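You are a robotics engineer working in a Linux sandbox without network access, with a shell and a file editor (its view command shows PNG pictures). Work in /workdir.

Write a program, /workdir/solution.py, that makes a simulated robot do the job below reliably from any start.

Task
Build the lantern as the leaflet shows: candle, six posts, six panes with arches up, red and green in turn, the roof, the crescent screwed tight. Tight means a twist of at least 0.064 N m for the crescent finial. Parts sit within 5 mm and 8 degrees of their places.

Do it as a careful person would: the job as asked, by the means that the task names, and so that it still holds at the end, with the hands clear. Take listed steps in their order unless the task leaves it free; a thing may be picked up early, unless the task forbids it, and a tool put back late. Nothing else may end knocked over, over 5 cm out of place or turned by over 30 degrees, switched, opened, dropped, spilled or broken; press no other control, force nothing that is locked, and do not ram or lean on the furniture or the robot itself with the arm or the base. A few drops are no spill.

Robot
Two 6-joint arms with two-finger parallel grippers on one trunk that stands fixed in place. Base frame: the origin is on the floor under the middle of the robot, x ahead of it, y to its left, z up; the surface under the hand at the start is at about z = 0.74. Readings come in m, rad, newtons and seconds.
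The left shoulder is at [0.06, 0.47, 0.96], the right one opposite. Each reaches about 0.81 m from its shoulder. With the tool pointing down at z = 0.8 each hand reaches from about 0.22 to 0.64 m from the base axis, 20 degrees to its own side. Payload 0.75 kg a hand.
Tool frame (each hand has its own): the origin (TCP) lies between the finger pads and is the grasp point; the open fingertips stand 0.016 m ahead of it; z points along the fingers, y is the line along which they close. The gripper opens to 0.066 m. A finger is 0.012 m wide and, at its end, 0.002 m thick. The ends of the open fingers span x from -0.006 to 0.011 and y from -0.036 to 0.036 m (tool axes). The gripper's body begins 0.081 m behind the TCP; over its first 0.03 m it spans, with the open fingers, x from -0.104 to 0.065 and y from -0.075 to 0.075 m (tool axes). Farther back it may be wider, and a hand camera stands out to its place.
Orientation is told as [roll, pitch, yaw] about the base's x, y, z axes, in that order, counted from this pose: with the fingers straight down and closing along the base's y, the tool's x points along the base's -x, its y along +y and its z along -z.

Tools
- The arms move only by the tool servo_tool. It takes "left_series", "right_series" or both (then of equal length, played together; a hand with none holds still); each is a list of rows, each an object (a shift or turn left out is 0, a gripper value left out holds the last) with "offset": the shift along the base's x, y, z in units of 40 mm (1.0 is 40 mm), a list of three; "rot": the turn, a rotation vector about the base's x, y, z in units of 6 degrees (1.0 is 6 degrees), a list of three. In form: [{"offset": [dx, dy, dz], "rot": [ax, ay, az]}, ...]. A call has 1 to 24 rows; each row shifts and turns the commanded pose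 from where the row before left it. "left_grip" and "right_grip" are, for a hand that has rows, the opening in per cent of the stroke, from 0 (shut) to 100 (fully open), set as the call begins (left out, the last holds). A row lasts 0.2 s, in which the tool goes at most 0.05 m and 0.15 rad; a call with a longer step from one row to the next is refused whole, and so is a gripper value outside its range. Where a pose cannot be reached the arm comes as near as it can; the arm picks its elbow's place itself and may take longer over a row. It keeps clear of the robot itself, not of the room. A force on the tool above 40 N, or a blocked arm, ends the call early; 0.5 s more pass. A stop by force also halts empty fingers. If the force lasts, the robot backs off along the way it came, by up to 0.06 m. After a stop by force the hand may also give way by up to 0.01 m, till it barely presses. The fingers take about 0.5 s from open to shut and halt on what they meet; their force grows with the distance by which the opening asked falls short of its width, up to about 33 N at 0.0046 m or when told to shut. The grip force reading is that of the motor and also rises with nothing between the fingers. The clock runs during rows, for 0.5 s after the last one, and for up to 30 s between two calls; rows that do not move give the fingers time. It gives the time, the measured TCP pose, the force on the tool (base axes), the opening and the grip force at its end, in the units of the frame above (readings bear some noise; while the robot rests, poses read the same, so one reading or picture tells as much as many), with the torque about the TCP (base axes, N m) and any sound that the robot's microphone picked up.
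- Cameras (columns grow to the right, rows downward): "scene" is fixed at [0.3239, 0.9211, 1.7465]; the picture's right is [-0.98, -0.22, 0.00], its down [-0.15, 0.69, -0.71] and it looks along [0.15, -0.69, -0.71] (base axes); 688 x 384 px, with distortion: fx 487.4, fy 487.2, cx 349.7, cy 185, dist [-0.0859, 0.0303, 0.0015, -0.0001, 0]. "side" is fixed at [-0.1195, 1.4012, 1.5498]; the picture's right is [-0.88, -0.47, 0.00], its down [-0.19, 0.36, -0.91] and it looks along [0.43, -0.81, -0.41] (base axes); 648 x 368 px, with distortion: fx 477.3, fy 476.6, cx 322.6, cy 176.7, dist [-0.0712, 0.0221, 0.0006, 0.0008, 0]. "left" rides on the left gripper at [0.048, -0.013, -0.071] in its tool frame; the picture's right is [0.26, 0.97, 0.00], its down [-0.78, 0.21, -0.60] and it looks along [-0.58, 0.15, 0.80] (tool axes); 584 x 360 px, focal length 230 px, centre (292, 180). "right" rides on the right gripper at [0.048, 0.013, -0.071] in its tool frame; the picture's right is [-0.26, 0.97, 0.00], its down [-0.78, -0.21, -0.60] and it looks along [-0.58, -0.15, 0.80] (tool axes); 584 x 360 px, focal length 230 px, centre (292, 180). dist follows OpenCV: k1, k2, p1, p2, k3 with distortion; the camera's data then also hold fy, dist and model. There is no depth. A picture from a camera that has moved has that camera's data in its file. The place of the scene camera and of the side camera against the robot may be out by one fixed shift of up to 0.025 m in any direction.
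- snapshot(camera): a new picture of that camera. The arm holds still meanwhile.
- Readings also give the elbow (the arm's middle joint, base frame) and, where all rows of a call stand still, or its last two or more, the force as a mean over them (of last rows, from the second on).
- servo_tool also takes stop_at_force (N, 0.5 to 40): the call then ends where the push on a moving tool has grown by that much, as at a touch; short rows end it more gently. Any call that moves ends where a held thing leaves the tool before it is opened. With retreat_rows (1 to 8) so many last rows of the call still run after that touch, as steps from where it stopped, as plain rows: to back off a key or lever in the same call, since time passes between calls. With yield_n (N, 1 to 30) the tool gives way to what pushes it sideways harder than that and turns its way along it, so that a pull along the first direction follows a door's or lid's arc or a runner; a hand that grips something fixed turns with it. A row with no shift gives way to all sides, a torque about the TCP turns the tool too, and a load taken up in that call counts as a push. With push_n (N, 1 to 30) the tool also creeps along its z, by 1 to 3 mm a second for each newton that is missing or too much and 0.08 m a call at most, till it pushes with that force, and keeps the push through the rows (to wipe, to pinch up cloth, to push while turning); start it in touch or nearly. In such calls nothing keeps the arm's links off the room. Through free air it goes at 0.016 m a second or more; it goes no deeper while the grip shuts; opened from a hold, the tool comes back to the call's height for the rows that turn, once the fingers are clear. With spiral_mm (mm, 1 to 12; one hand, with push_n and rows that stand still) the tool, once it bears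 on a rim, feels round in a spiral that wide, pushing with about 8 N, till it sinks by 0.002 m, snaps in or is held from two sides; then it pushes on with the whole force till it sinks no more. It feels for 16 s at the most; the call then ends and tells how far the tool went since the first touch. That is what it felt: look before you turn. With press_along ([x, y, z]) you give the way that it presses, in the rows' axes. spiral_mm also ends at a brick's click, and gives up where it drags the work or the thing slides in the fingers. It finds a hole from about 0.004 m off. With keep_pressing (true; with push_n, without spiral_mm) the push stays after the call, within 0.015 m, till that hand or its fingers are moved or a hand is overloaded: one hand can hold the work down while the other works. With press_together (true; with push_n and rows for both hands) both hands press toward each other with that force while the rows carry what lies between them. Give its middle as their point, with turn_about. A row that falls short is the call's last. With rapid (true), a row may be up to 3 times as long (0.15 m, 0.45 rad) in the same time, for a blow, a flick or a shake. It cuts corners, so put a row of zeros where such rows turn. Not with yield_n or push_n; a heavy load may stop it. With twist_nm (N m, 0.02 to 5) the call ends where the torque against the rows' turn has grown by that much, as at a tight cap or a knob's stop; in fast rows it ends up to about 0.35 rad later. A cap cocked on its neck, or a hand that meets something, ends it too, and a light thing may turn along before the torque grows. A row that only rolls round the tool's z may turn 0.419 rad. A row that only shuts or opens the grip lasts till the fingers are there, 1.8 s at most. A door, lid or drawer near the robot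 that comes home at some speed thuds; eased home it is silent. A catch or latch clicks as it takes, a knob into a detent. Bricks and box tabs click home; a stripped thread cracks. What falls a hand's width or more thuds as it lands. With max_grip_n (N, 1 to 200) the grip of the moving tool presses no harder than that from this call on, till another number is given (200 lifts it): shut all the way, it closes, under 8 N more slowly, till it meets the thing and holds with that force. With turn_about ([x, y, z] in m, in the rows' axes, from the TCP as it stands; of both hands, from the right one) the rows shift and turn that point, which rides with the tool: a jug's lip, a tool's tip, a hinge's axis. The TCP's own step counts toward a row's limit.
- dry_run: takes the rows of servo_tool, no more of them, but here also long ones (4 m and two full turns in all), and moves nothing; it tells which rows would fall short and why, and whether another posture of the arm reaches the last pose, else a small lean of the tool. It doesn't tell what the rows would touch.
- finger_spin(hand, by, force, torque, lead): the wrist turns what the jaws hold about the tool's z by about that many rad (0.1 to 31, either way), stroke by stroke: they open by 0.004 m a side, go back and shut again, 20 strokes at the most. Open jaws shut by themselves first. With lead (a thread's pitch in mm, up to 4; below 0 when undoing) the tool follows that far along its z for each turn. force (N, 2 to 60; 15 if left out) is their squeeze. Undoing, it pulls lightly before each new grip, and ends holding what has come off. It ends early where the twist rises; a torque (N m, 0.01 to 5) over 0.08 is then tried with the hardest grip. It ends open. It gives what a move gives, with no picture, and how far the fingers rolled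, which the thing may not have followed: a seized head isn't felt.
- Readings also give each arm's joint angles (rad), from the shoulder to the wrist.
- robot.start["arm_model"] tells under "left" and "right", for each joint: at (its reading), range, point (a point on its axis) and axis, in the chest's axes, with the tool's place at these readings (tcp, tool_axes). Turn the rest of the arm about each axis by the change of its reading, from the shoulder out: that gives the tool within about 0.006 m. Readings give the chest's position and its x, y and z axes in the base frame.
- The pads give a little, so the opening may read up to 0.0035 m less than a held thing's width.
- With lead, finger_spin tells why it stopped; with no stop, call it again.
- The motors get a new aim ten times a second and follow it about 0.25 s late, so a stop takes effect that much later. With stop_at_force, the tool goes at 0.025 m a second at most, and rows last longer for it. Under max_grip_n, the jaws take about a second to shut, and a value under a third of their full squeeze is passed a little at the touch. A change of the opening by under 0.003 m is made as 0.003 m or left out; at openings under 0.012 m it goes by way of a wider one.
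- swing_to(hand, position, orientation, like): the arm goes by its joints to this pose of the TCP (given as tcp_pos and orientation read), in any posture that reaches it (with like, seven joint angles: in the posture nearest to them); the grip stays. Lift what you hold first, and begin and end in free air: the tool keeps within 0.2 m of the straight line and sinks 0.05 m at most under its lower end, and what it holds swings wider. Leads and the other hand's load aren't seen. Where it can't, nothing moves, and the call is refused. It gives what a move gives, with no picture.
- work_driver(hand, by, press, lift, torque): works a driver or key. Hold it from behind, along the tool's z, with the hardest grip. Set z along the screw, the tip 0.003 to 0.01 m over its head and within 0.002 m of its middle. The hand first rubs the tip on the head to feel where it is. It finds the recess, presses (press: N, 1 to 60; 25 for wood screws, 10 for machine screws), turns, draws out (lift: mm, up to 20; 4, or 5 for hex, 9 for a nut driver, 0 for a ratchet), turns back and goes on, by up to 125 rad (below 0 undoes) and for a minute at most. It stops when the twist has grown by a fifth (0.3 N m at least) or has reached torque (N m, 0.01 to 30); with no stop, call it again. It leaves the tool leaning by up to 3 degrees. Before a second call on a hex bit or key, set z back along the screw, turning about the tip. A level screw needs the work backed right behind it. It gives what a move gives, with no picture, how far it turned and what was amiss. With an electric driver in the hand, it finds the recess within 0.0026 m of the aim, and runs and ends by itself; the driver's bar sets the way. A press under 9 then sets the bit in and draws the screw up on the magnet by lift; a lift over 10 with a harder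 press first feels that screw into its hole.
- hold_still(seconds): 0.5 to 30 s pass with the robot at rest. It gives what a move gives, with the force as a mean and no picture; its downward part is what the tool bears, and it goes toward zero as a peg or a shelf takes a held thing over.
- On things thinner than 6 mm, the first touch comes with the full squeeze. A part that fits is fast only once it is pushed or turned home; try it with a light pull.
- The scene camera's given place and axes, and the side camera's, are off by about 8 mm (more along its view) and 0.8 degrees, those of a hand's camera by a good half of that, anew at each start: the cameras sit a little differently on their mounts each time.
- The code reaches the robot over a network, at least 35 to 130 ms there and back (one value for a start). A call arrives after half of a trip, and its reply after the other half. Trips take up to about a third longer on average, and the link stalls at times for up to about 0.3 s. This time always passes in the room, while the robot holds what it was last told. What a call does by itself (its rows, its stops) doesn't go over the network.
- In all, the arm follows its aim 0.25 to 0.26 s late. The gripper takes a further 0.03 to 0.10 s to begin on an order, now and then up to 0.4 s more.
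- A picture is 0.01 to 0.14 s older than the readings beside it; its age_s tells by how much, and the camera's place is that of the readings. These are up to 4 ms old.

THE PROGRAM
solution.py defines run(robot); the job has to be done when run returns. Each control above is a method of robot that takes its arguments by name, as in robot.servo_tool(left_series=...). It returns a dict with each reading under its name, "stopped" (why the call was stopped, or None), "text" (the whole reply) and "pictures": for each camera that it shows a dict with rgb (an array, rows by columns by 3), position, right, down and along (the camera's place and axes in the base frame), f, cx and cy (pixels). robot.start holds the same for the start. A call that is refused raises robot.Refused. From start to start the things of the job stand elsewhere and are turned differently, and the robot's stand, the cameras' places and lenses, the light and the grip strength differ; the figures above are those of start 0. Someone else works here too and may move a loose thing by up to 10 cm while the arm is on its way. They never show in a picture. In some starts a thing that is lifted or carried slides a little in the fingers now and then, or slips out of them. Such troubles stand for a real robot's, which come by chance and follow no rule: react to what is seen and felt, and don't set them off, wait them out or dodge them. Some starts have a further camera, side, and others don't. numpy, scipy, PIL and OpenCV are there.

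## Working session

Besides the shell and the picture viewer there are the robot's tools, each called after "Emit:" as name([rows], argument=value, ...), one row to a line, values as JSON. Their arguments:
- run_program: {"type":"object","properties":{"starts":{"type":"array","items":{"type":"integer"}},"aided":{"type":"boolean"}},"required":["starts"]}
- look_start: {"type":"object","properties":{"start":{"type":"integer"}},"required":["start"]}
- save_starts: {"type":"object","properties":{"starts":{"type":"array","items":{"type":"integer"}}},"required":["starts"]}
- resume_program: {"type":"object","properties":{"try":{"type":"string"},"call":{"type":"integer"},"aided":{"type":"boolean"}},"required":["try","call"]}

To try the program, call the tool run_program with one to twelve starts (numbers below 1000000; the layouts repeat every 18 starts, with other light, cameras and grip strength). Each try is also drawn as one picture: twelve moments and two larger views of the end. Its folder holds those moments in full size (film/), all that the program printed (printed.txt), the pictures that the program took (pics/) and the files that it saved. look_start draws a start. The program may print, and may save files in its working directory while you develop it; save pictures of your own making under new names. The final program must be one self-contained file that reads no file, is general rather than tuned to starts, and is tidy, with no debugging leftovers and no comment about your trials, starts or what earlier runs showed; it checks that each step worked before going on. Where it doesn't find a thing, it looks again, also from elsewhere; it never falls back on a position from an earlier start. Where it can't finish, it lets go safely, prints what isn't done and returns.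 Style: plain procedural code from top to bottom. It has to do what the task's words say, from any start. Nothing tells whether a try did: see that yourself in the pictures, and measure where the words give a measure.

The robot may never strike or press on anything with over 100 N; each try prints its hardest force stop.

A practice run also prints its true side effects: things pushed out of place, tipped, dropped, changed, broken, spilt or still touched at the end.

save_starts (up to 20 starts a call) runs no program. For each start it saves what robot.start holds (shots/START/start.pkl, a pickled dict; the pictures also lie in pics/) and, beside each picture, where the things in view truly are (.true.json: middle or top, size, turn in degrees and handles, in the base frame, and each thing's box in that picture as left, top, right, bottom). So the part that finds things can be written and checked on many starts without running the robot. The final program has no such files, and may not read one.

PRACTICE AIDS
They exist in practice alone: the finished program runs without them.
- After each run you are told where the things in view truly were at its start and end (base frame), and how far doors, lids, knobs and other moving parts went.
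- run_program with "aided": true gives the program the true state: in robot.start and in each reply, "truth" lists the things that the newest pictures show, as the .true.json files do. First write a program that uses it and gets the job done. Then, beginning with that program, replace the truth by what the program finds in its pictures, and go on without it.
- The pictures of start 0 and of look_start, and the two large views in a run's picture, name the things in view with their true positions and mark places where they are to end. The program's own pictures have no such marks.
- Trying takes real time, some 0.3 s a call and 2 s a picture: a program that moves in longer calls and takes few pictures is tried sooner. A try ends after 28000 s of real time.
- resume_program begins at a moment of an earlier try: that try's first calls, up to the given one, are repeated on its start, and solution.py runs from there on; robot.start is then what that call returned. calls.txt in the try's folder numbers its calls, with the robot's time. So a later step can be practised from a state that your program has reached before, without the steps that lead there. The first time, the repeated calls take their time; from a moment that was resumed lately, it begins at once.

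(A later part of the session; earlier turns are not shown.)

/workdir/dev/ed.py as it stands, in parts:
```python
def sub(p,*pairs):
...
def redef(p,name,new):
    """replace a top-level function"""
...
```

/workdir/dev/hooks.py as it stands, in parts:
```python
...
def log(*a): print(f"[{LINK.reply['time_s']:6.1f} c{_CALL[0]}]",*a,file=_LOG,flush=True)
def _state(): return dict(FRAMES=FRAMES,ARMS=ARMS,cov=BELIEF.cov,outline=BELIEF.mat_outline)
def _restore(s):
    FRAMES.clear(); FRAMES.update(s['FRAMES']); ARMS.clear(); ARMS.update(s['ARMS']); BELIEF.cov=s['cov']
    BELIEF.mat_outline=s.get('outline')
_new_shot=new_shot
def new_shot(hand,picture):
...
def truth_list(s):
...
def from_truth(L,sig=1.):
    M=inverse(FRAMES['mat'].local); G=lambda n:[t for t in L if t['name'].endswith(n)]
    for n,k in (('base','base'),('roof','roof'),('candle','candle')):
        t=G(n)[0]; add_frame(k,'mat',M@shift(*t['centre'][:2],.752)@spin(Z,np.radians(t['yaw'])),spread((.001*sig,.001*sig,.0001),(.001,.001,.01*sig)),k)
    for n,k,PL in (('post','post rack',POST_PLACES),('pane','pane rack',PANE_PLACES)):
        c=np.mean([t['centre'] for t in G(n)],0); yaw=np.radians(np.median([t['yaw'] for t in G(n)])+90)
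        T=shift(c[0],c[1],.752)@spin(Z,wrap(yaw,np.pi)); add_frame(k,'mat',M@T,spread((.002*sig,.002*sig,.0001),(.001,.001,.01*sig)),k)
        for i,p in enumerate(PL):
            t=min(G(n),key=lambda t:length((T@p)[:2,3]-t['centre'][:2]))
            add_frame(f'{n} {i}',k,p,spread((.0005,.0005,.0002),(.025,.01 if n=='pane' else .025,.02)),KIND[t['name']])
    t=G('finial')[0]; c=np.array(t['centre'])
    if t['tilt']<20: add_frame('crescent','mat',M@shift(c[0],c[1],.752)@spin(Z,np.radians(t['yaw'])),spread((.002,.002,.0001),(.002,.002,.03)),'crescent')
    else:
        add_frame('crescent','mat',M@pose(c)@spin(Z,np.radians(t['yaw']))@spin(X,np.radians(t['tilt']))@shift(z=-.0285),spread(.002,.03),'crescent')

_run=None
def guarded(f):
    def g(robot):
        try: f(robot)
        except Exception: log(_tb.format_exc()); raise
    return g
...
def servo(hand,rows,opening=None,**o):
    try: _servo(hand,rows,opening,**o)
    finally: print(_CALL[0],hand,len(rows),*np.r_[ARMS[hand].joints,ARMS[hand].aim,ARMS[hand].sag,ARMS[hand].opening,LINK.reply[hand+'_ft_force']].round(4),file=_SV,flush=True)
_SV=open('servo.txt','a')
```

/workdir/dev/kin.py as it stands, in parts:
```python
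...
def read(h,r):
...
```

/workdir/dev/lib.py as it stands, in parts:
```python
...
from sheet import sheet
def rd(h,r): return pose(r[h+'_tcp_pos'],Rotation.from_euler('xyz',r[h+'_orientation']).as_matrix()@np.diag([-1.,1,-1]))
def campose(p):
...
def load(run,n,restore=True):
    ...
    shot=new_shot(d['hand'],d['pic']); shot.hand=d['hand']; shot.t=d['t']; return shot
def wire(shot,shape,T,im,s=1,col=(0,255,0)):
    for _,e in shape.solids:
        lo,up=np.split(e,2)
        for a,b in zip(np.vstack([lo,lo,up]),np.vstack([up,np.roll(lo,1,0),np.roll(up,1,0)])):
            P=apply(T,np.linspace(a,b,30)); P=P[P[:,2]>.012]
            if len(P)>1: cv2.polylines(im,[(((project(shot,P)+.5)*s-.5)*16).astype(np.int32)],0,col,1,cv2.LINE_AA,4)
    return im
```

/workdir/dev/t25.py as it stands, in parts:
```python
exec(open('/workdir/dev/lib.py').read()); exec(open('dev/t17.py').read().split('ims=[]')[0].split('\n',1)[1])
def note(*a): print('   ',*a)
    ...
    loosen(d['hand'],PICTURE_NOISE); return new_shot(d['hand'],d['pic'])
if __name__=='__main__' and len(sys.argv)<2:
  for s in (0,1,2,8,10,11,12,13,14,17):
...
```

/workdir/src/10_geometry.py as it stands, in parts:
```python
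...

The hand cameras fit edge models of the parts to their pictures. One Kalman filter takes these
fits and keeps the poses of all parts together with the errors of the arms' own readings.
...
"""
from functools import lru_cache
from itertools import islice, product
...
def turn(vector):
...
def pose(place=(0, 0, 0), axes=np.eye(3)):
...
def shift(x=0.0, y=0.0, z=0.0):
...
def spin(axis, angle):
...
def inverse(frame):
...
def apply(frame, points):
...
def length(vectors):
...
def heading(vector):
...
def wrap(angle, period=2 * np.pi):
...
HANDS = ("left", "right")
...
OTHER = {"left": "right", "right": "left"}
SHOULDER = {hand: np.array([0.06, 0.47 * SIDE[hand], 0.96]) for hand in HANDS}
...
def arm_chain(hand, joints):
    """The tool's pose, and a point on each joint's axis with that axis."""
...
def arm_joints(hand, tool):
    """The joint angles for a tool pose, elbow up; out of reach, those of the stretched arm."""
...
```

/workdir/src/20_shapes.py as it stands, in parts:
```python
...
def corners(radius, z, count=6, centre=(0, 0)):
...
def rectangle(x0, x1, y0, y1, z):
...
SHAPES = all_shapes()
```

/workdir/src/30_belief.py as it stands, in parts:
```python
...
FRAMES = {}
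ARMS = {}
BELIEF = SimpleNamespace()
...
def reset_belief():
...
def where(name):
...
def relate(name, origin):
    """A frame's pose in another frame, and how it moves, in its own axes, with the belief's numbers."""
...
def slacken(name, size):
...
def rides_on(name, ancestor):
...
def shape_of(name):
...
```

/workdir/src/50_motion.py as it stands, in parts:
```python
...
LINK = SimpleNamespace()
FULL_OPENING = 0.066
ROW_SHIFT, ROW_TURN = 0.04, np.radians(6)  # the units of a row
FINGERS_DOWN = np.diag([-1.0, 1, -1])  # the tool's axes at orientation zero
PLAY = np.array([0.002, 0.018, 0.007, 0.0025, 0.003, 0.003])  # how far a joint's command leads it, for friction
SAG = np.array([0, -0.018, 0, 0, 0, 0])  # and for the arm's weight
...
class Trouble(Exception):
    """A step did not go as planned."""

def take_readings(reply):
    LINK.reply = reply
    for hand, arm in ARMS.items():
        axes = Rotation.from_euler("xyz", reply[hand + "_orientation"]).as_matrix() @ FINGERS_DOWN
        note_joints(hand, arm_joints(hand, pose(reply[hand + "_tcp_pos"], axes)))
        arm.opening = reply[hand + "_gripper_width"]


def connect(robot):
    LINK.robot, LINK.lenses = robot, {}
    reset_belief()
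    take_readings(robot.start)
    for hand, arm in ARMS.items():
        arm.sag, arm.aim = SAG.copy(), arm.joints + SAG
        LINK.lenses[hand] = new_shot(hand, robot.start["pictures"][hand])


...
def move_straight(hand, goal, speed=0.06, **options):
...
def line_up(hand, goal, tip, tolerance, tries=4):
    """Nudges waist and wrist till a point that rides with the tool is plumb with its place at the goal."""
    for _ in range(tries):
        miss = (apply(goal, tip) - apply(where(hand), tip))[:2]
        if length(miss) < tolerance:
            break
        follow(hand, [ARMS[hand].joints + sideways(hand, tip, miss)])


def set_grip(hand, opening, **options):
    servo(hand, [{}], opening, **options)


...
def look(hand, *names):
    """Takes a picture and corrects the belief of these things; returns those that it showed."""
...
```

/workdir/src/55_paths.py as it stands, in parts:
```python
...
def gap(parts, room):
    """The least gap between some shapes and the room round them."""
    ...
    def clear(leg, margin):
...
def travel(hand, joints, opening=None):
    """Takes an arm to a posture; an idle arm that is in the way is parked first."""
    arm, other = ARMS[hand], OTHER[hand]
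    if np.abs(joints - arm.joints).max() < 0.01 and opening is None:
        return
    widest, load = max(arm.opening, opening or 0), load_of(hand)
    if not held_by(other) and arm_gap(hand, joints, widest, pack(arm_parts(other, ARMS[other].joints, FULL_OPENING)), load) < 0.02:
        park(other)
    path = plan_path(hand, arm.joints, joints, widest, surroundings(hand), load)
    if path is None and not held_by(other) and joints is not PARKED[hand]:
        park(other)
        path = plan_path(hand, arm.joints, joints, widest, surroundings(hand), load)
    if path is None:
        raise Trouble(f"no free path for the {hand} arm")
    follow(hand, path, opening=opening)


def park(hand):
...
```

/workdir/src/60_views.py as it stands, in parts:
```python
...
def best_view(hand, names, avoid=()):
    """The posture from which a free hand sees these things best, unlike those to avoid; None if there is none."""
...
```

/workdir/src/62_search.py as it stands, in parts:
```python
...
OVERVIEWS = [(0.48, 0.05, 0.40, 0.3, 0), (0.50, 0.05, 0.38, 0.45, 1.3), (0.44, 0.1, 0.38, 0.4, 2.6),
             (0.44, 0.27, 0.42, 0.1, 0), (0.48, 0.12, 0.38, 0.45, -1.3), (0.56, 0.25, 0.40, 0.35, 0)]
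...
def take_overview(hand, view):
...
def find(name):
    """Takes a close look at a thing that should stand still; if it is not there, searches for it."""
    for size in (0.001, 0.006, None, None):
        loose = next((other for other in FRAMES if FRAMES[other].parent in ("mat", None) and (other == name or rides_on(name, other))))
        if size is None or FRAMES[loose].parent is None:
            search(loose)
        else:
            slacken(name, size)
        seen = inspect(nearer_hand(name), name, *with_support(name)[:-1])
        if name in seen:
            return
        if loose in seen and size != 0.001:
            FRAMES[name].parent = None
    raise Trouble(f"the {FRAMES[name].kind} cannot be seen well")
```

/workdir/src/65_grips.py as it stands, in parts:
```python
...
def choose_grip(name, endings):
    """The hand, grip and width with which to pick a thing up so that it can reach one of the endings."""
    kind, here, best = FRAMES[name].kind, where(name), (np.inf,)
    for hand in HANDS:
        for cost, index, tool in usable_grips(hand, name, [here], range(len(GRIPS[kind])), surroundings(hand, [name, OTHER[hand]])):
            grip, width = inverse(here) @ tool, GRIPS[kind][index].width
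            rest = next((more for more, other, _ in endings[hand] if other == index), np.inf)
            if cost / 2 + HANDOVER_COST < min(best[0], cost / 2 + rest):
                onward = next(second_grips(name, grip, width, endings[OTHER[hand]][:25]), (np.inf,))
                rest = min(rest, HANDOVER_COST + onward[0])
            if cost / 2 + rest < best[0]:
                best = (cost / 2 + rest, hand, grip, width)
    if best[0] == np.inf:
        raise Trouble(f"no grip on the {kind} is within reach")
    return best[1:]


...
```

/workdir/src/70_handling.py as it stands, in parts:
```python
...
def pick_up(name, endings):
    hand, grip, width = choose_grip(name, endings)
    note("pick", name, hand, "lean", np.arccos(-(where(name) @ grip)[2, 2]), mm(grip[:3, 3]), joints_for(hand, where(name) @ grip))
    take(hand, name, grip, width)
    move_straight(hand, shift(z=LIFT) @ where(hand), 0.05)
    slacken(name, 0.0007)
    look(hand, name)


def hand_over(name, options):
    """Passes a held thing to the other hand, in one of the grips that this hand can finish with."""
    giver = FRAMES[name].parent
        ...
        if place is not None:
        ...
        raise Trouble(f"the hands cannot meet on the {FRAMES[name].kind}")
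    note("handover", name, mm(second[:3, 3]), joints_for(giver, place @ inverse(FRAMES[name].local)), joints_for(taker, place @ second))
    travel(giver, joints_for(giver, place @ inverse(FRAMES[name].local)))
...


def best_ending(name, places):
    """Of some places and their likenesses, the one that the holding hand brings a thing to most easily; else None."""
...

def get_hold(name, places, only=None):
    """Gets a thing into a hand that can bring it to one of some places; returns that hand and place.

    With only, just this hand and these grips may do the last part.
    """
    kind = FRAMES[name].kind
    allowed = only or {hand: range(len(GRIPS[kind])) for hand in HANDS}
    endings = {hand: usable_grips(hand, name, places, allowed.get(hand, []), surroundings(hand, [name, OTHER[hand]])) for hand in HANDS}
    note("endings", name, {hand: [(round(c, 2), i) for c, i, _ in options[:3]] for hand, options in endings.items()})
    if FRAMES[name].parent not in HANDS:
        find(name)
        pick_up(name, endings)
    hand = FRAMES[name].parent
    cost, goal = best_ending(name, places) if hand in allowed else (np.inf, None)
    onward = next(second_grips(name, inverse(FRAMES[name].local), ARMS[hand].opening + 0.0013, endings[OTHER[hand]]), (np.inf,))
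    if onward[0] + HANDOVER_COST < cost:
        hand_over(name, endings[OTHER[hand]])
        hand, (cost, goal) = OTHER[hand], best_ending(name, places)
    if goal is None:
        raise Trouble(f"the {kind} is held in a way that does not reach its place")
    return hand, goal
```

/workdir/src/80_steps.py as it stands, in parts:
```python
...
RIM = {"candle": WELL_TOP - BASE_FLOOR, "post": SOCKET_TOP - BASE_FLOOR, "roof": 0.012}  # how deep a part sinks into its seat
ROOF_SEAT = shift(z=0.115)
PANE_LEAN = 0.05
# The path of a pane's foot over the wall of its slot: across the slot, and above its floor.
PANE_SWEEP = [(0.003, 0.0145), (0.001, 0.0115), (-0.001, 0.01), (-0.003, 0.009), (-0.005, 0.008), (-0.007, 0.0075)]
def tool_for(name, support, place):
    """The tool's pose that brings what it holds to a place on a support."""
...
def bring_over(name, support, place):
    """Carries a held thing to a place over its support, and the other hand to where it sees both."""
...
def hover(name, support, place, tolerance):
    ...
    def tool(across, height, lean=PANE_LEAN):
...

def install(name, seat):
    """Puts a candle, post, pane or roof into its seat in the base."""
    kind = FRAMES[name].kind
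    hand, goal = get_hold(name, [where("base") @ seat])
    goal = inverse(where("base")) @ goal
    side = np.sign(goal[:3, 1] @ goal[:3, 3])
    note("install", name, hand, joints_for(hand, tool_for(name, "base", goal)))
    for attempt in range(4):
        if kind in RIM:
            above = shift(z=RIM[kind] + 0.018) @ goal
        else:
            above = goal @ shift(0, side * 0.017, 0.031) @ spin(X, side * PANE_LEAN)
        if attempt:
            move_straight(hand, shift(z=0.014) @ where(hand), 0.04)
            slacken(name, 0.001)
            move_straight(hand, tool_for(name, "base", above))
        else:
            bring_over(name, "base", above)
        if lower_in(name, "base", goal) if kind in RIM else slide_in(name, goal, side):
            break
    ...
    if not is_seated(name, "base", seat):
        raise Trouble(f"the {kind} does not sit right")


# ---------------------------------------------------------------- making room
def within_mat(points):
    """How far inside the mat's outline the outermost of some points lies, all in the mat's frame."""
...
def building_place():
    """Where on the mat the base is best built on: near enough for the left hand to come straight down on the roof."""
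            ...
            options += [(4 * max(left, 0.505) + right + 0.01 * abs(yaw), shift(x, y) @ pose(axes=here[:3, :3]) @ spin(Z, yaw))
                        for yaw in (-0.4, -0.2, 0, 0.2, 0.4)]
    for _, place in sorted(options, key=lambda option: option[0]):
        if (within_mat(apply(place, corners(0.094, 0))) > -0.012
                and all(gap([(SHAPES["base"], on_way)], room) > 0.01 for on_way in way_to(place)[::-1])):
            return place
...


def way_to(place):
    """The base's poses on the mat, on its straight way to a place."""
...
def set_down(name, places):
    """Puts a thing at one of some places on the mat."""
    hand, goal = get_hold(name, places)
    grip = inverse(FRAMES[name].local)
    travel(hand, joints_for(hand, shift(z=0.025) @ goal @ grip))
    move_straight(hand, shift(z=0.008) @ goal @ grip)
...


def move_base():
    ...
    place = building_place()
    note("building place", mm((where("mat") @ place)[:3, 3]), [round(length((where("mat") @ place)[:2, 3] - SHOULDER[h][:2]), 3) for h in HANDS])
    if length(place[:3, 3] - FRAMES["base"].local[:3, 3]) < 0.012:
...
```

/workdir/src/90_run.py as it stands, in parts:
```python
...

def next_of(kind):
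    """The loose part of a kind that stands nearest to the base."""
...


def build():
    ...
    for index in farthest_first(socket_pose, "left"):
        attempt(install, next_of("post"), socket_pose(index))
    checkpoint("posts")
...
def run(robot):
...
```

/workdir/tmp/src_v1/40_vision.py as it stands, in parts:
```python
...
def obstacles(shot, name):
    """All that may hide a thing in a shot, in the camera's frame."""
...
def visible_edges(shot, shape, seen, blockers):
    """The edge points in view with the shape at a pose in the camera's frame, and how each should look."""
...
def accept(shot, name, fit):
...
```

```bash
cd /workdir; python3 - <<'E'
exec(open('/workdir/dev/ed.py').read())
sub('62','''        loose = next((other for other in FRAMES if FRAMES[other].parent in ("mat", None) and (other == name or rides_on(name, other))))
''','''        loose = name
        while FRAMES[loose].parent not in ("mat", None):
            loose = FRAMES[loose].parent
''')
sub('dev/hooks.py',"log(_tb.format_exc()); raise","log(_tb.format_exc()); print('FAILED',_tb.format_exc().strip().split('\\n')[-1])")
E
cat > dev/dry.py <<'E'
"""dry.py layouts... : the job with a mock robot and perfect sight"""
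exec(open('/workdir/dev/lib.py').read())
import json,traceback
_gl=glob;_js=json
H=open('/workdir/dev/hooks.py').read(); exec(H[H.index('KIND='):H.index('_run=None')])
np.set_printoptions(precision=2)
V=int(os.environ.get('V',0)); OUT=[]
def mm(v): return (np.asarray(v)*1e3).round(1)
def note(*a):
    if V or a[0] in ('TROUBLE',): print(f'  [{R.t:.0f}]',*a)
    if a[0]=='pick': OUT.append(f"{a[1][:2]}{a[2][0].upper()}{a[4]:.1f}")
    if a[0]=='handover': OUT.append('>')
    if a[0]=='install': OUT.append(f"e{a[3][2]:.1f}")
    if a[0]=='building place': OUT.append(str([float(x) for x in a[2]]))
def checkpoint(t): OUT.append('|')
class Mock:
    Refused=RuntimeError
    def __init__(s,n):
        s.start=pickle.load(open(f'/workdir/shots/{n}/start.pkl','rb')); s.t=0; s.w={h:.066 for h in HANDS}; s.next=0; s.shots=0
        s.q={h:arm_joints(h,rd(h,s.start)) for h in HANDS}; s.c={h:arm_chain(h,s.q[h]+SAG)[0] for h in HANDS}
    def reply(s):
        r=dict(stopped=None,time_s=s.t,text='')
        for h in HANDS:
            T=arm_chain(h,s.q[h])[0]; r[h+'_tcp_pos']=T[:3,3]; r[h+'_orientation']=Rotation.from_matrix(T[:3,:3]@FINGERS_DOWN).as_euler('xyz'); r[h+'_gripper_width']=s.w[h]; r[h+'_ft_force']=0
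        return r
    def go(s,h): a=arm_joints(h,s.c[h])-SAG; s.q[h]=np.clip(s.q[h],a-PLAY,a+PLAY)
    def servo_tool(s,**k):
        for h in HANDS:
            for row in k.get(h+'_series',[]):
                o=np.array(row.get('offset',(0,0,0)))*.04; r=np.array(row.get('rot',(0,0,0)))*ROW_TURN; assert length(o)<=.05 and length(r)<=.15
                s.c[h]=pose(s.c[h][:3,3]+o,turn(r)@s.c[h][:3,:3]); s.go(h); s.t+=.2
            if h+'_grip' in k: s.w[h]=k[h+'_grip']*.00066 or (s.next-.0013)
        s.t+=.6; return s.reply()
    def swing_to(s,hand,position,orientation,like):
        s.c[hand]=pose(position,Rotation.from_euler('xyz',orientation).as_matrix()@FINGERS_DOWN); s.go(hand); return s.reply()
    def snapshot(s,camera): s.shots+=1; s.t+=.2; return dict(pictures=s.start['pictures'])
def see(shot,name):
    e=visible_edges(shot,shape_of(name),relate(name,shot.camera)[0],obstacles(shot,name)); ok=len(e.slopes)>=20
    if V>1: print('     see',shot.hand,name,len(e.slopes))
    if ok: accept(shot,name,SimpleNamespace(weight=e.slopes.T@e.slopes*.6,pull=np.zeros(6)))
    return ok
_take=take
def take(hand,name,grip,width): R.next=width; _take(hand,name,grip,width)
def search(name,shots=()): raise Trouble('search '+name)
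def survey():
    from_truth(truth_list(S)); c=FRAMES['post rack'].local; a=wrap(heading(c[:3,0]),np.pi); p=FRAMES['pane rack'].local[:3,3]
    ys=[FRAMES[n].local[1,3]+d for n,d in (('post rack',.09),('roof',.09))]; y=(max(ys)+p[1]-.085)/2
    BELIEF.mat_outline=apply(shift(c[0,3],y)@spin(Z,a),rectangle(-.075,.29,-.42,.42,0))[:,:2]
    for h in HANDS:
        for v in OVERVIEWS[:3]: see(take_overview(h,v),'base')
        park(h)
if __name__=='__main__':
  for S in map(int,sys.argv[1:]):
    R=Mock(S); OUT.clear(); t=time.time()
    try: run(R)
    except Trouble as e: OUT.append('FAILED '+str(e))
    print(S,f'cpu {time.time()-t:.0f} sim {R.t:.0f} shots {R.shots}',' '.join(OUT),flush=True)
E
timeout 550 python3 dev/dry.py 0 2>&1 | tail -20
```

```text
  [47] TROUBLE install no free path for the right arm
  [291] TROUBLE install no grip on the red pane is within reach
  [292] TROUBLE install no grip on the red pane is within reach
  [292] TROUBLE install no grip on the red pane is within reach
  [294] TROUBLE install no grip on the red pane is within reach
0 cpu 24 sim 294 shots 83 | caL0.6 e1.1 e1.1 | [0.545, 0.66] crR0.5 | poL0.4 e1.1 poL0.4 e1.2 poL0.2 e1.1 poL0.2 e1.4 poL0.0 e1.3 poL0.0 e1.4 | FAILED no grip on the red pane is within reach
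```

```bash
cd /workdir; python3 dev/t26.py 0 1 2 8 10 11 12 13 14 2>&1 | tr -d '\n' | sed 's/\]\([0-9]* [0-9]* {\)/]\n\1/g'; echo; for s in 0 10 17; do grep -v shot runs/024_start$s/log.txt | grep -v '^ \|Trace' | head -14; done
```

```text
Traceback (most recent call last):  File "/workdir/dev/t26.py", line 15, in <module>    fl,o=floor_map(shots); print(s,round(time.time()-t),E,o.min(0).round(2),o.max(0).round(2),[round(float(v[2]),2) for v in V])         ~~~~~~~~~^^^^^^^  File "/workdir/src/62_search.py", line 52, in floor_map    cells = np.array([shot.cells for shot in shots])                                             ^^^^^TypeError: 'NoneType' object is not iterable
[   5.8 c4] detect base 0.81
[  29.4 c17] detect base 0.71
[  50.3 c28] detect roof 0.76
[  50.3 c28] detect post rack 0.6
[  50.3 c28] detect pane rack 0.52
[  50.3 c28] detect candle 0.77
[  50.3 c28] detect crescent 0.78
[  50.3 c28] CHECKPOINT survey call 28
[  50.3 c28] endings candle {'left': [(np.float64(0.28), 12), (np.float64(0.41), 18), (np.float64(0.5), 43)], 'right': []}
KeyError: None

[   5.9 c4] detect base 0.78
[  30.1 c17] detect base 0.78
[  51.4 c28] detect roof 0.76
[  51.4 c28] detect post rack 0.66
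[  51.4 c28] detect pane rack 0.68
[  51.4 c28] detect candle 0.76
[  51.4 c28] detect crescent 0.47
[  68.3 c34] detect crescent 0.48
[  82.5 c40] detect crescent 0.47
[  95.6 c46] detect crescent 0.81
[  95.6 c46] CHECKPOINT survey call 46
[  95.6 c46] endings candle {'left': [(np.float64(0.08), 13), (np.float64(0.24), 17), (np.float64(0.28), 44)], 'right': [(np.float64(1.04), 10), (np.float64(1.05), 12), (np.float64(1.24), 43)]}
KeyError: None

[   5.7 c4] detect base 0.82
[  28.8 c17] detect base 0.78
[  49.5 c28] detect roof 0.8
[  49.5 c28] detect post rack 0.67
[  49.5 c28] detect pane rack 0.69
[  49.5 c28] detect candle 0.79
[  49.5 c28] detect crescent 0.85
[  49.5 c28] CHECKPOINT survey call 28
[  49.5 c28] endings candle {'left': [(np.float64(0.82), 11), (np.float64(1.07), 42), (np.float64(1.09), 12)], 'right': []}
KeyError: None
```

```bash
cd /workdir; V=1 timeout 550 python3 dev/dry.py 0 2>&1 | grep -v "down\|hover\|seat\|at grip\|gripped" | cut -c1-220 | head -50
```

```text
  [31] endings candle {'left': [(np.float64(0.29), 12), (np.float64(0.43), 18), (np.float64(0.52), 43)], 'right': [(np.float64(2.95), 19)]}
  [35] pick candle left lean 0.5890486225480867 [ 2.   0.  44.3] [-0.99  0.74  1.47  0.56  1.25 -2.27]
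  [42] install candle left [-0.75  0.88  1.15  0.39  0.6  -0.67]
  [47] TROUBLE install no free path for the right arm
  [48] endings candle {'left': [(np.float64(0.29), 12), (np.float64(0.43), 18), (np.float64(0.52), 43)], 'right': [(np.float64(2.95), 19)]}
  [48] install candle left [-0.75  0.88  1.15  0.39  0.6  -0.67]
  [63] building place [434.  74. 752.] [np.float64(0.545), np.float64(0.66)]
  [63] endings crescent {'left': [], 'right': [(np.float64(0.01), 99), (np.float64(0.05), 117), (np.float64(0.19), 116)]}
  [67] pick crescent right lean 0.49305551368839856 [0.  8.4 7.1] [ 1.02  1.06  0.86 -0.47  1.41  2.01]
  [101] base grip left -0.38257096959873904 [-0.67  0.92  1.09 -0.35  0.86  0.92]
  [107] lifted [560.1  64.  760. ] 0
  [111] drawn [-3.1  0.  -7.4 -0.  -0.  -0. ] 0
  [119] base at [0. 0. 0. 0. 0. 0.]
  [119] endings post 3 {'left': [(np.float64(0.21), 13), (np.float64(0.24), 12), (np.float64(0.33), 17)], 'right': [(np.float64(0.55), 11), (np.float64(0.61), 28), (np.float64(0.67), 19)]}
  [122] pick post 3 left lean 0.3926990816987242 [ -0.1   0.3 107.5] [-0.47  0.36  1.8  -0.35  0.68  0.84]
  [131] install post 3 left [-0.82  0.75  1.1   0.13  0.91 -0.33]
  [146] endings post 0 {'left': [(np.float64(0.08), 13), (np.float64(0.26), 12), (np.float64(0.27), 17)], 'right': [(np.float64(0.11), 13), (np.float64(0.23), 12), (np.float64(0.3), 17)]}
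  [149] pick post 0 left lean 0.3926990816987242 [ -0.3   0.  107.5] [-0.75  0.24  1.99  0.43  0.66 -1.05]
  [157] install post 0 left [-0.87  0.68  1.22 -0.1   0.85  0.26]
  [177] endings post 4 {'left': [(np.float64(0.07), 14), (np.float64(0.08), 13), (np.float64(0.21), 17)], 'right': [(np.float64(3.89), 19)]}
  [180] pick post 4 left lean 0.19634954084936218 [  1.2  -0.7 107.4] [-0.44  0.34  1.79 -0.03  0.82  0.12]
  [189] install post 4 left [-0.71  0.71  1.14  0.03  1.1  -0.17]
  [200] endings post 1 {'left': [(np.float64(0.02), 14), (np.float64(0.08), 13), (np.float64(0.11), 16)], 'right': [(np.float64(0.08), 13), (np.float64(0.25), 12), (np.float64(0.29), 17)]}
  [204] pick post 1 left lean 0.19634954084936218 [  1.2  -0.7 107.4] [-0.5   0.2   2.02 -0.01  0.73  0.05]
  [212] install post 1 left [-0.93  0.58  1.36 -0.03  1.    0.16]
  [225] endings post 5 {'left': [(np.float64(0.0), 15), (np.float64(0.02), 14), (np.float64(0.06), 16)], 'right': []}
  [229] pick post 5 left lean 0.0 [  2.6  -1.5 107. ] [-0.32  0.39  1.7  -0.    1.06  0.22]
  [236] install post 5 left [-0.72  0.6   1.31 -0.    1.22 -0.17]
  [251] endings post 2 {'left': [(np.float64(0.0), 15), (np.float64(0.02), 14), (np.float64(0.04), 16)], 'right': [(np.float64(0.47), 12), (np.float64(0.49), 11), (np.float64(0.57), 19)]}
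  [255] pick post 2 left lean 0.0 [  2.6  -1.5 107. ] [-0.37  0.23  1.95 -0.    0.96  0.18]
  [265] install post 2 left [-0.85  0.54  1.43 -0.    1.17  0.22]
  [286] endings pane 3 {'left': [(np.float64(0.29), 12), (np.float64(0.31), 75), (np.float64(0.32), 13)], 'right': []}
  [291] TROUBLE install no grip on the red pane is within reach
  [291] endings pane 3 {'left': [(np.float64(0.29), 12), (np.float64(0.31), 75), (np.float64(0.32), 13)], 'right': []}
  [292] TROUBLE install no grip on the red pane is within reach
  [292] endings pane 3 {'left': [(np.float64(0.29), 12), (np.float64(0.31), 75), (np.float64(0.32), 13)], 'right': []}
  [292] TROUBLE install no grip on the red pane is within reach
  [292] endings pane 3 {'left': [(np.float64(0.29), 12), (np.float64(0.31), 75), (np.float64(0.32), 13)], 'right': []}
  [294] TROUBLE install no grip on the red pane is within reach
0 cpu 23 sim 294 shots 83 | caL0.6 e1.1 e1.1 | [0.545, 0.66] crR0.5 | poL0.4 e1.1 poL0.4 e1.2 poL0.2 e1.1 poL0.2 e1.4 poL0.0 e1.3 poL0.0 e1.4 | FAILED no grip on the red pane is within reach
```

```bash
cd /workdir; cat > /tmp/a.py <<'E'
exec(open('/workdir/dev/lib.py').read())
reset_belief()
for s in (0,3,10,17):
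    d=pickle.load(open(f'runs/024_start{s}/cp_survey.pkl','rb')); FRAMES.update(d['FRAMES']); ARMS.update(d['ARMS']); BELIEF.cov=d['cov']; BELIEF.mat_outline=d['outline']
    c=FRAMES['post rack'].local; c=shift(*c[:3,3])@spin(Z,wrap(heading(c[:3,0]),np.pi)); print(s,apply(inverse(c),np.c_[d['outline'],[0]*4])[:,:2].round(3).tolist(),apply(inverse(c),FRAMES['pane rack'].local[:3,3]).round(3))
    p=where('mat')@building_place(); print(p[:3,3],[length(p[:2,3]-SHOULDER[h][:2]).round(3) for h in HANDS],where('base')[:3,3],where('post rack')[:3,3])
E
python3 /tmp/a.py
```

```text
0 [[0.263, -0.657], [-0.067, -0.658], [-0.069, 0.192], [0.26, 0.193]] [ 0.082 -0.471  0.   ]
[0.44   0.044  0.7526] [np.float64(0.571), np.float64(0.639)] [0.562  0.0647 0.7526] [0.4372 0.2794 0.7525]
3 [[0.266, -0.655], [-0.067, -0.657], [-0.072, 0.195], [0.261, 0.197]] [ 0.081 -0.47   0.   ]
[ 0.392  -0.046   0.7549] [np.float64(0.614), np.float64(0.539)] [ 0.4854 -0.006   0.7551] [0.3412 0.2245 0.7548]
10 [[-0.072, -0.665], [-0.072, 0.184], [0.261, 0.184], [0.261, -0.665]] [ 0.076 -0.478  0.   ]
[0.338  0.056  0.7541] [np.float64(0.499), np.float64(0.595)] [0.4931 0.055  0.7542] [0.3359 0.3319 0.7541]
17 [[0.265, -0.656], [-0.065, -0.658], [-0.071, 0.194], [0.259, 0.196]] [ 0.082 -0.469  0.   ]
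[0.494  0.08   0.7543] [np.float64(0.583), np.float64(0.701)] [0.5921 0.0481 0.7544] [0.4341 0.2671 0.7542]
```

```bash
cd /workdir; python3 - <<'E'
exec(open('/workdir/dev/ed.py').read())
sub('dev/dry.py',"apply(shift(c[0,3],y)@spin(Z,a),rectangle(-.075,.29,-.42,.42,0))","apply(shift(*c[:3,3])@spin(Z,a),rectangle(-.068,.262,-.657,.193,0))")
sub('60','''    for _ in range(tries):
        joints = best_view(hand, names, used)
        if joints is None:
            break
        travel(hand, joints, FULL_OPENING if ARMS[hand].opening < 0.06 else None)
        seen.update(look(hand, *names[::-1]))
        if names[0] in seen:
            break
        used.append(joints)
    return seen''','''    while tries and names[0] not in seen and len(used) < 5:
        used.append(best_view(hand, names, used))
        if used[-1] is None:
            break
        with suppress(NoPath):
            travel(hand, used[-1], FULL_OPENING if ARMS[hand].opening < 0.06 else None)
            seen.update(look(hand, *names[::-1]))
            tries -= 1
    return seen''')
sub('10',"from functools","from contextlib import suppress\nfrom functools")
sub('50','''def take_readings(''','''class NoPath(Trouble):
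    """An arm cannot get to a pose without touching something."""


def take_readings(''')
sub('55','raise Trouble(f"no free path','raise NoPath(f"no free path')
sub('65','''    """The hand, grip and width with which to pick a thing up so that it can reach one of the endings."""''','''    """The cost, hand, grip and width with which to pick a thing up so that it can reach one of the endings."""''',
'''    if best[0] == np.inf:
        raise Trouble(f"no grip on the {kind} is within reach")
    return best[1:]
''','''    return best
''')
sub('70','''    hand, grip, width = choose_grip(name, endings)
''','''    cost, *choice = choose_grip(name, endings)
    if cost == np.inf:
        raise Trouble(f"no grip on the {FRAMES[name].kind} is within reach")
    hand, grip, width = choice
''','''def get_hold(name, places, only=None):
    """Gets a thing into a hand that can bring it to one of some places; returns that hand and place.

    With only, just this hand and these grips may do the last part.
    """
    kind = FRAMES[name].kind
''','''def get_hold(names, places, only=None):
    """Gets one of some like things into a hand that can bring it to one of some places; returns the thing and the place.

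    With only, just these hands with these grips may do the last part.
    """
    name, kind = names[0], FRAMES[names[0]].kind
''','''    if FRAMES[name].parent not in HANDS:
        find(name)
''','''    if len(names) > 1:
        name = min(names, key=lambda name: choose_grip(name, endings)[0] + length(relate(name, "base")[0][:3, 3]))
    if FRAMES[name].parent not in HANDS:
        find(name)
''','''        hand, (cost, goal) = OTHER[hand], best_ending(name, places)
''','''        cost, goal = best_ending(name, places)
''',"    return hand, goal\n","    return name, goal\n","[(round(c, 2), i) for","[(round(float(c), 2), i) for")
sub('80','''def install(name, seat):
    """Puts a candle, post, pane or roof into its seat in the base."""
    kind = FRAMES[name].kind
    hand, goal = get_hold(name, [where("base") @ seat])
    goal = inverse(where("base")) @ goal
''','''def spare_parts(kind):
    """The parts of a kind that are not built in; if one of them has left its rack, only that one."""
    names = [name for name, frame in FRAMES.items() if frame.kind == kind and name not in SEATS]
    return [name for name in names if FRAMES[name].parent != FRAMES[name].home[0]][:1] or names


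def install(kind, seat):
    """Puts a candle, post, pane or roof into its seat in the base."""
    name, goal = get_hold(spare_parts(kind), [where("base") @ seat])
    hand, goal = FRAMES[name].parent, inverse(where("base")) @ goal
''','''        raise Trouble(f"the {kind} does not sit right")
''','''        raise Trouble(f"the {kind} does not sit right")
    SEATS[name] = seat
''','PANE_LEAN = 0.05\n','SEATS = {}  # of the parts that are built in\nPANE_LEAN = 0.05\n',
'''    hand, goal = get_hold(name, places)
    grip = inverse(FRAMES[name].local)
''','''    goal = get_hold([name], places)[1]
    hand, grip = FRAMES[name].parent, inverse(FRAMES[name].local)
''',"for yaw in (-0.4, -0.2, 0, 0.2, 0.4)]","for yaw in np.linspace(-0.45, 0.45, 7)]",
'''        if (within_mat(apply(place, corners(0.094, 0))) > -0.012
                and all(gap([(SHAPES["base"], on_way)], room) > 0.01 for on_way in way_to(place)[::-1])):''',
'''        if (within_mat(apply(place, corners(0.094, 0))) > -0.015
                and all(gap([(SHAPES["base"], on_way)], room) > margin for on_way in way_to(place)[::-1])):''',
'''    for _, place in sorted(options, key=lambda option: option[0]):
''','''    margin = min(0.009, gap([(SHAPES["base"], here)], room))
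    for _, place in sorted(options, key=lambda option: option[0]):
''')
redef('90','next_of','')
sub('90','next_of("post")','"post"','next_of(kind)','kind','    connect(robot)\n','    connect(robot)\n    SEATS.clear()\n')
sub('dev/hooks.py',"outline=BELIEF.mat_outline)","outline=BELIEF.mat_outline,SEATS=SEATS)","    BELIEF.mat_outline=s.get('outline')\n","    BELIEF.mat_outline=s.get('outline'); SEATS.update(s.get('SEATS',{}))\n")
E
(timeout 550 python3 dev/dry.py 0 1 2 3 4 > /tmp/d1.txt 2>&1 &  timeout 550 python3 dev/dry.py 17 11 5 6 7 > /tmp/d2.txt 2>&1; wait); cat /tmp/d1.txt /tmp/d2.txt | uniq -f2 | cut -c1-400
```

```text
  [529] TROUBLE install no grip on the red pane is within reach
0 cpu 48 sim 530 shots 130 | caL0.6 e1.1 | [0.545, 0.66] crR0.5 | poL0.4 e1.1 poL0.4 e1.2 poL0.2 e1.2 poL0.2 e1.3 poL0.0 e1.3 poL0.0 e1.4 | paR0.8 > e1.3 paR1.0 > e1.6 paR1.0 > e1.3 paR0.6 e1.2 FAILED no grip on the red pane is within reach
  [280] TROUBLE install no free path for the left arm
1 cpu 44 sim 282 shots 76 | caL0.4 e1.3 | [0.504, 0.645] | poL0.2 e1.1 poL0.2 e1.2 poL0.2 e1.4 poL0.0 e1.3 poL0.0 e1.5 poL0.0 e1.6 | paL0.4 e1.8 e1.8 e1.8 e1.8 FAILED no free path for the left arm
  [372] TROUBLE install no free path for the right arm
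2 cpu 54 sim 374 shots 98 | caL0.4 e1.1 | [0.502, 0.598] | poL0.2 e1.1 poL0.2 e1.2 poL0.2 e1.4 poL0.0 e1.4 poL0.0 e1.5 poL0.0 e1.6 | paL0.4 e1.6 paR1.0 > e1.8 paR0.4 e1.1 e1.1 e1.1 e1.1 FAILED no free path for the right arm
  [379] TROUBLE install no free path for the right arm
3 cpu 56 sim 382 shots 98 | caR0.4 e1.0 | [0.524, 0.569] | poL0.4 e1.3 poL0.4 e1.3 poL0.2 e1.4 poL0.2 e1.4 poL0.0 e1.5 poL0.0 e1.5 | paR1.0 > e1.7 paR0.4 e1.1 paR0.2 e1.3 e1.3 e1.3 e1.3 FAILED no free path for the right arm
  [418] TROUBLE install no free path for the right arm
4 cpu 69 sim 420 shots 103 | caL0.6 e1.0 | [0.506, 0.62] crR0.5 | poL0.2 e1.1 poL0.2 e1.2 poL0.0 e1.2 poL0.0 e1.3 poL0.0 e1.6 poL0.0 e1.6 | paR0.8 e1.0 paR1.0 > e1.8 paR0.6 e1.0 e1.0 e1.0 e1.0 FAILED no free path for the right arm
  [404] TROUBLE install no free path for the right arm
17 cpu 72 sim 407 shots 102 | caL0.8 e1.0 | [0.554, 0.642] | poL0.6 e1.3 poL0.4 e1.2 poL0.4 e1.3 poL0.2 e1.3 poL0.0 e1.3 poL0.0 e1.4 | paR0.8 > e1.2 paR1.0 > e1.5 paR0.8 e1.0 e1.0 e1.0 e1.0 FAILED no free path for the right arm
  [593] TROUBLE install no free path for the left arm
11 cpu 60 sim 596 shots 142 | caL0.6 e1.0 | [0.502, 0.702] crR0.3 | poL0.2 e1.1 poL0.2 e1.2 poL0.2 e1.4 poL0.0 e1.4 poL0.0 e1.5 poL0.0 e1.6 | paL0.8 e1.6 paR1.0 > e1.8 paR1.0 > e1.5 paR0.8 e1.0 paR1.0 > e1.6 paR1.0 > e1.8 e1.8 e1.8 e1.8 FAILED no free path for the left arm
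  [461] TROUBLE install no free path for the right arm
5 cpu 56 sim 463 shots 107 | caL0.6 e1.1 | [0.504, 0.636] crR0.1 | poL0.2 e1.1 poL0.2 e1.2 poL0.0 e1.2 poL0.0 e1.3 poL0.0 e1.6 poL0.0 e1.6 | paR1.0 > e1.5 paR1.0 > e1.8 paR0.8 e1.1 e1.1 e1.1 e1.1 FAILED no free path for the right arm
  [402] TROUBLE install no free path for the right arm
6 cpu 53 sim 404 shots 102 | caL0.6 e1.1 | [0.513, 0.634] | poL0.4 e1.3 poL0.2 e1.2 poL0.2 e1.3 poL0.0 e1.3 poL0.0 e1.5 poL0.0 e1.6 | paR1.0 > e1.6 paR1.0 > e1.8 paR0.6 e1.2 e1.2 e1.2 e1.2 FAILED no free path for the right arm
  [391] TROUBLE install no free path for the right arm
7 cpu 55 sim 393 shots 103 | caR0.4 e1.1 | [0.523, 0.558] crR0.1 | poL0.4 e1.3 poL0.4 e1.3 poL0.2 e1.4 poL0.2 e1.4 poL0.0 e1.5 poL0.0 e1.5 | paR1.0 > e1.7 paR0.4 e1.1 paR0.2 e1.3 e1.3 e1.3 e1.3 FAILED no free path for the right arm
```

```bash
cd /workdir; python3 - <<'E'
exec(open('/workdir/dev/ed.py').read())
sub('80','''        if kind in RIM:
            above = shift(z=RIM[kind] + 0.018) @ goal
        else:
            above = goal @ shift(0, side * 0.017, 0.031) @ spin(X, side * PANE_LEAN)
        if attempt:
            move_straight(hand, shift(z=0.014) @ where(hand), 0.04)
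            slacken(name, 0.001)
            move_straight(hand, tool_for(name, "base", above))
        else:
            bring_over(name, "base", above)
''','''        if attempt:
            move_straight(hand, shift(z=0.016) @ where(hand), 0.04)
            slacken(name, 0.001)
        else:
            bring_over(name, "base", shift(z=RIM[kind] + 0.018) @ goal if kind in RIM else goal @ shift(0, side * 0.028, 0.033))
''','''    hand = FRAMES[name].parent
    hover(name, "base", seat @ shift(0, side * 0.012, 0.024)''','''    hand = FRAMES[name].parent
    move_straight(hand, tool(0.018, 0.03))
    hover(name, "base", seat @ shift(0, side * 0.012, 0.024)''')
sub('dev/dry.py',"    except Trouble as e: OUT.append('FAILED '+str(e))","    except Trouble as e: OUT.append('FAILED '+str(e)); pickle.dump(dict(FRAMES=FRAMES,ARMS=ARMS,cov=BELIEF.cov,outline=BELIEF.mat_outline,SEATS=SEATS,LAST=LAST),open(f'/tmp/fail{S}.pkl','wb'))",
"_take=take\n","LAST={}\n_gh=get_hold\ndef get_hold(*a): LAST['get_hold']=a; return _gh(*a)\n_tr=travel\ndef travel(*a): LAST['travel']=a; return _tr(*a)\n_take=take\n")
sub('dev/lib.py',"def wire(",'''def state(path):
    reset_belief(); s=pickle.load(open(path,'rb')); FRAMES.clear(); FRAMES.update(s['FRAMES']); ARMS.update(s['ARMS']); BELIEF.cov=s['cov']; BELIEF.mat_outline=s.get('outline'); SEATS.update(s.get('SEATS',{})); LINK.lenses=pickle.load(open('/workdir/dev/lenses.pkl','rb')); return s
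def mm(v): return (np.asarray(v)*1e3).round(1)
def note(*a): print('   ',*a)
def wire(''')
E
(timeout 550 python3 dev/dry.py 0 1 2 3 4 > /tmp/d1.txt 2>&1 &  timeout 550 python3 dev/dry.py 17 11 5 6 7 > /tmp/d2.txt 2>&1; wait); cat /tmp/d1.txt /tmp/d2.txt | uniq -f2 | sed 's/poL[^|]*|/../' | cut -c1-400
```

```text
  [533] TROUBLE install no grip on the red pane is within reach
0 cpu 47 sim 534 shots 130 | caL0.6 e1.1 | [0.545, 0.66] crR0.5 | .. paR0.8 > e1.3 paR1.0 > e1.6 paR1.0 > e1.3 paR0.6 e1.2 FAILED no grip on the red pane is within reach
  [384] TROUBLE install the red pane is held in a way that does not reach its place
1 cpu 31 sim 387 shots 98 | caL0.4 e1.3 | [0.504, 0.645] | .. paL0.4 e1.8 paR1.0 > e1.5 paR0.6 FAILED the red pane is held in a way that does not reach its place
2 cpu 42 sim 544 shots 140 | caL0.4 e1.1 | [0.502, 0.598] | .. paL0.4 e1.6 paR1.0 > e1.8 paR0.4 e1.1 paR0.4 e1.3 paR0.2 e1.1 paR0.2 e1.1 | roL0.2 e1.4 |
3 cpu 46 sim 552 shots 140 | caR0.4 e1.0 | [0.524, 0.569] | .. paR1.0 > e1.7 paR0.4 e1.1 paR0.2 e1.3 paR0.4 e1.1 paR0.2 e1.3 paR0.0 e1.3 | roL0.2 e1.3 |
4 cpu 42 sim 606 shots 145 | caL0.6 e1.0 | [0.506, 0.62] crR0.5 | .. paR0.8 e1.0 paR1.0 > e1.8 paR0.6 e1.0 paR0.4 e1.2 paR0.2 e0.9 paR0.4 e1.2 | roL0.2 e1.4 |
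17 cpu 45 sim 606 shots 144 | caL0.8 e1.0 | [0.554, 0.642] | .. paR0.8 > e1.2 paR1.0 > e1.5 paR0.8 e1.0 paR0.6 e1.3 paR0.2 e0.7 paR0.6 e1.3 | roL0.4 e1.3 |
11 cpu 44 sim 661 shots 157 | caL0.6 e1.0 | [0.502, 0.702] crR0.3 | .. paL0.8 e1.6 paR1.0 > e1.8 paR1.0 > e1.5 paR0.8 e1.0 paR1.0 > e1.6 paR1.0 > e1.8 | roL0.2 e1.4 |
5 cpu 46 sim 644 shots 149 | caL0.6 e1.1 | [0.504, 0.636] crR0.1 | .. paR1.0 > e1.5 paR1.0 > e1.8 paR0.8 e1.1 paR0.4 e1.1 paR0.4 e0.8 paR0.4 e1.1 | roL0.2 e1.4 |
6 cpu 40 sim 579 shots 144 | caL0.6 e1.1 | [0.513, 0.634] | .. paR1.0 > e1.6 paR1.0 > e1.8 paR0.6 e1.2 paR0.6 e1.2 paR0.6 e1.2 paR0.4 e1.1 | roL0.2 e1.3 |
7 cpu 49 sim 567 shots 145 | caR0.4 e1.1 | [0.523, 0.558] crR0.1 | .. paR1.0 > e1.7 paR0.4 e1.1 paR0.2 e1.3 paR0.4 e1.2 paR0.2 e1.4 paR0.0 e1.3 | roL0.2 e1.3 |
```

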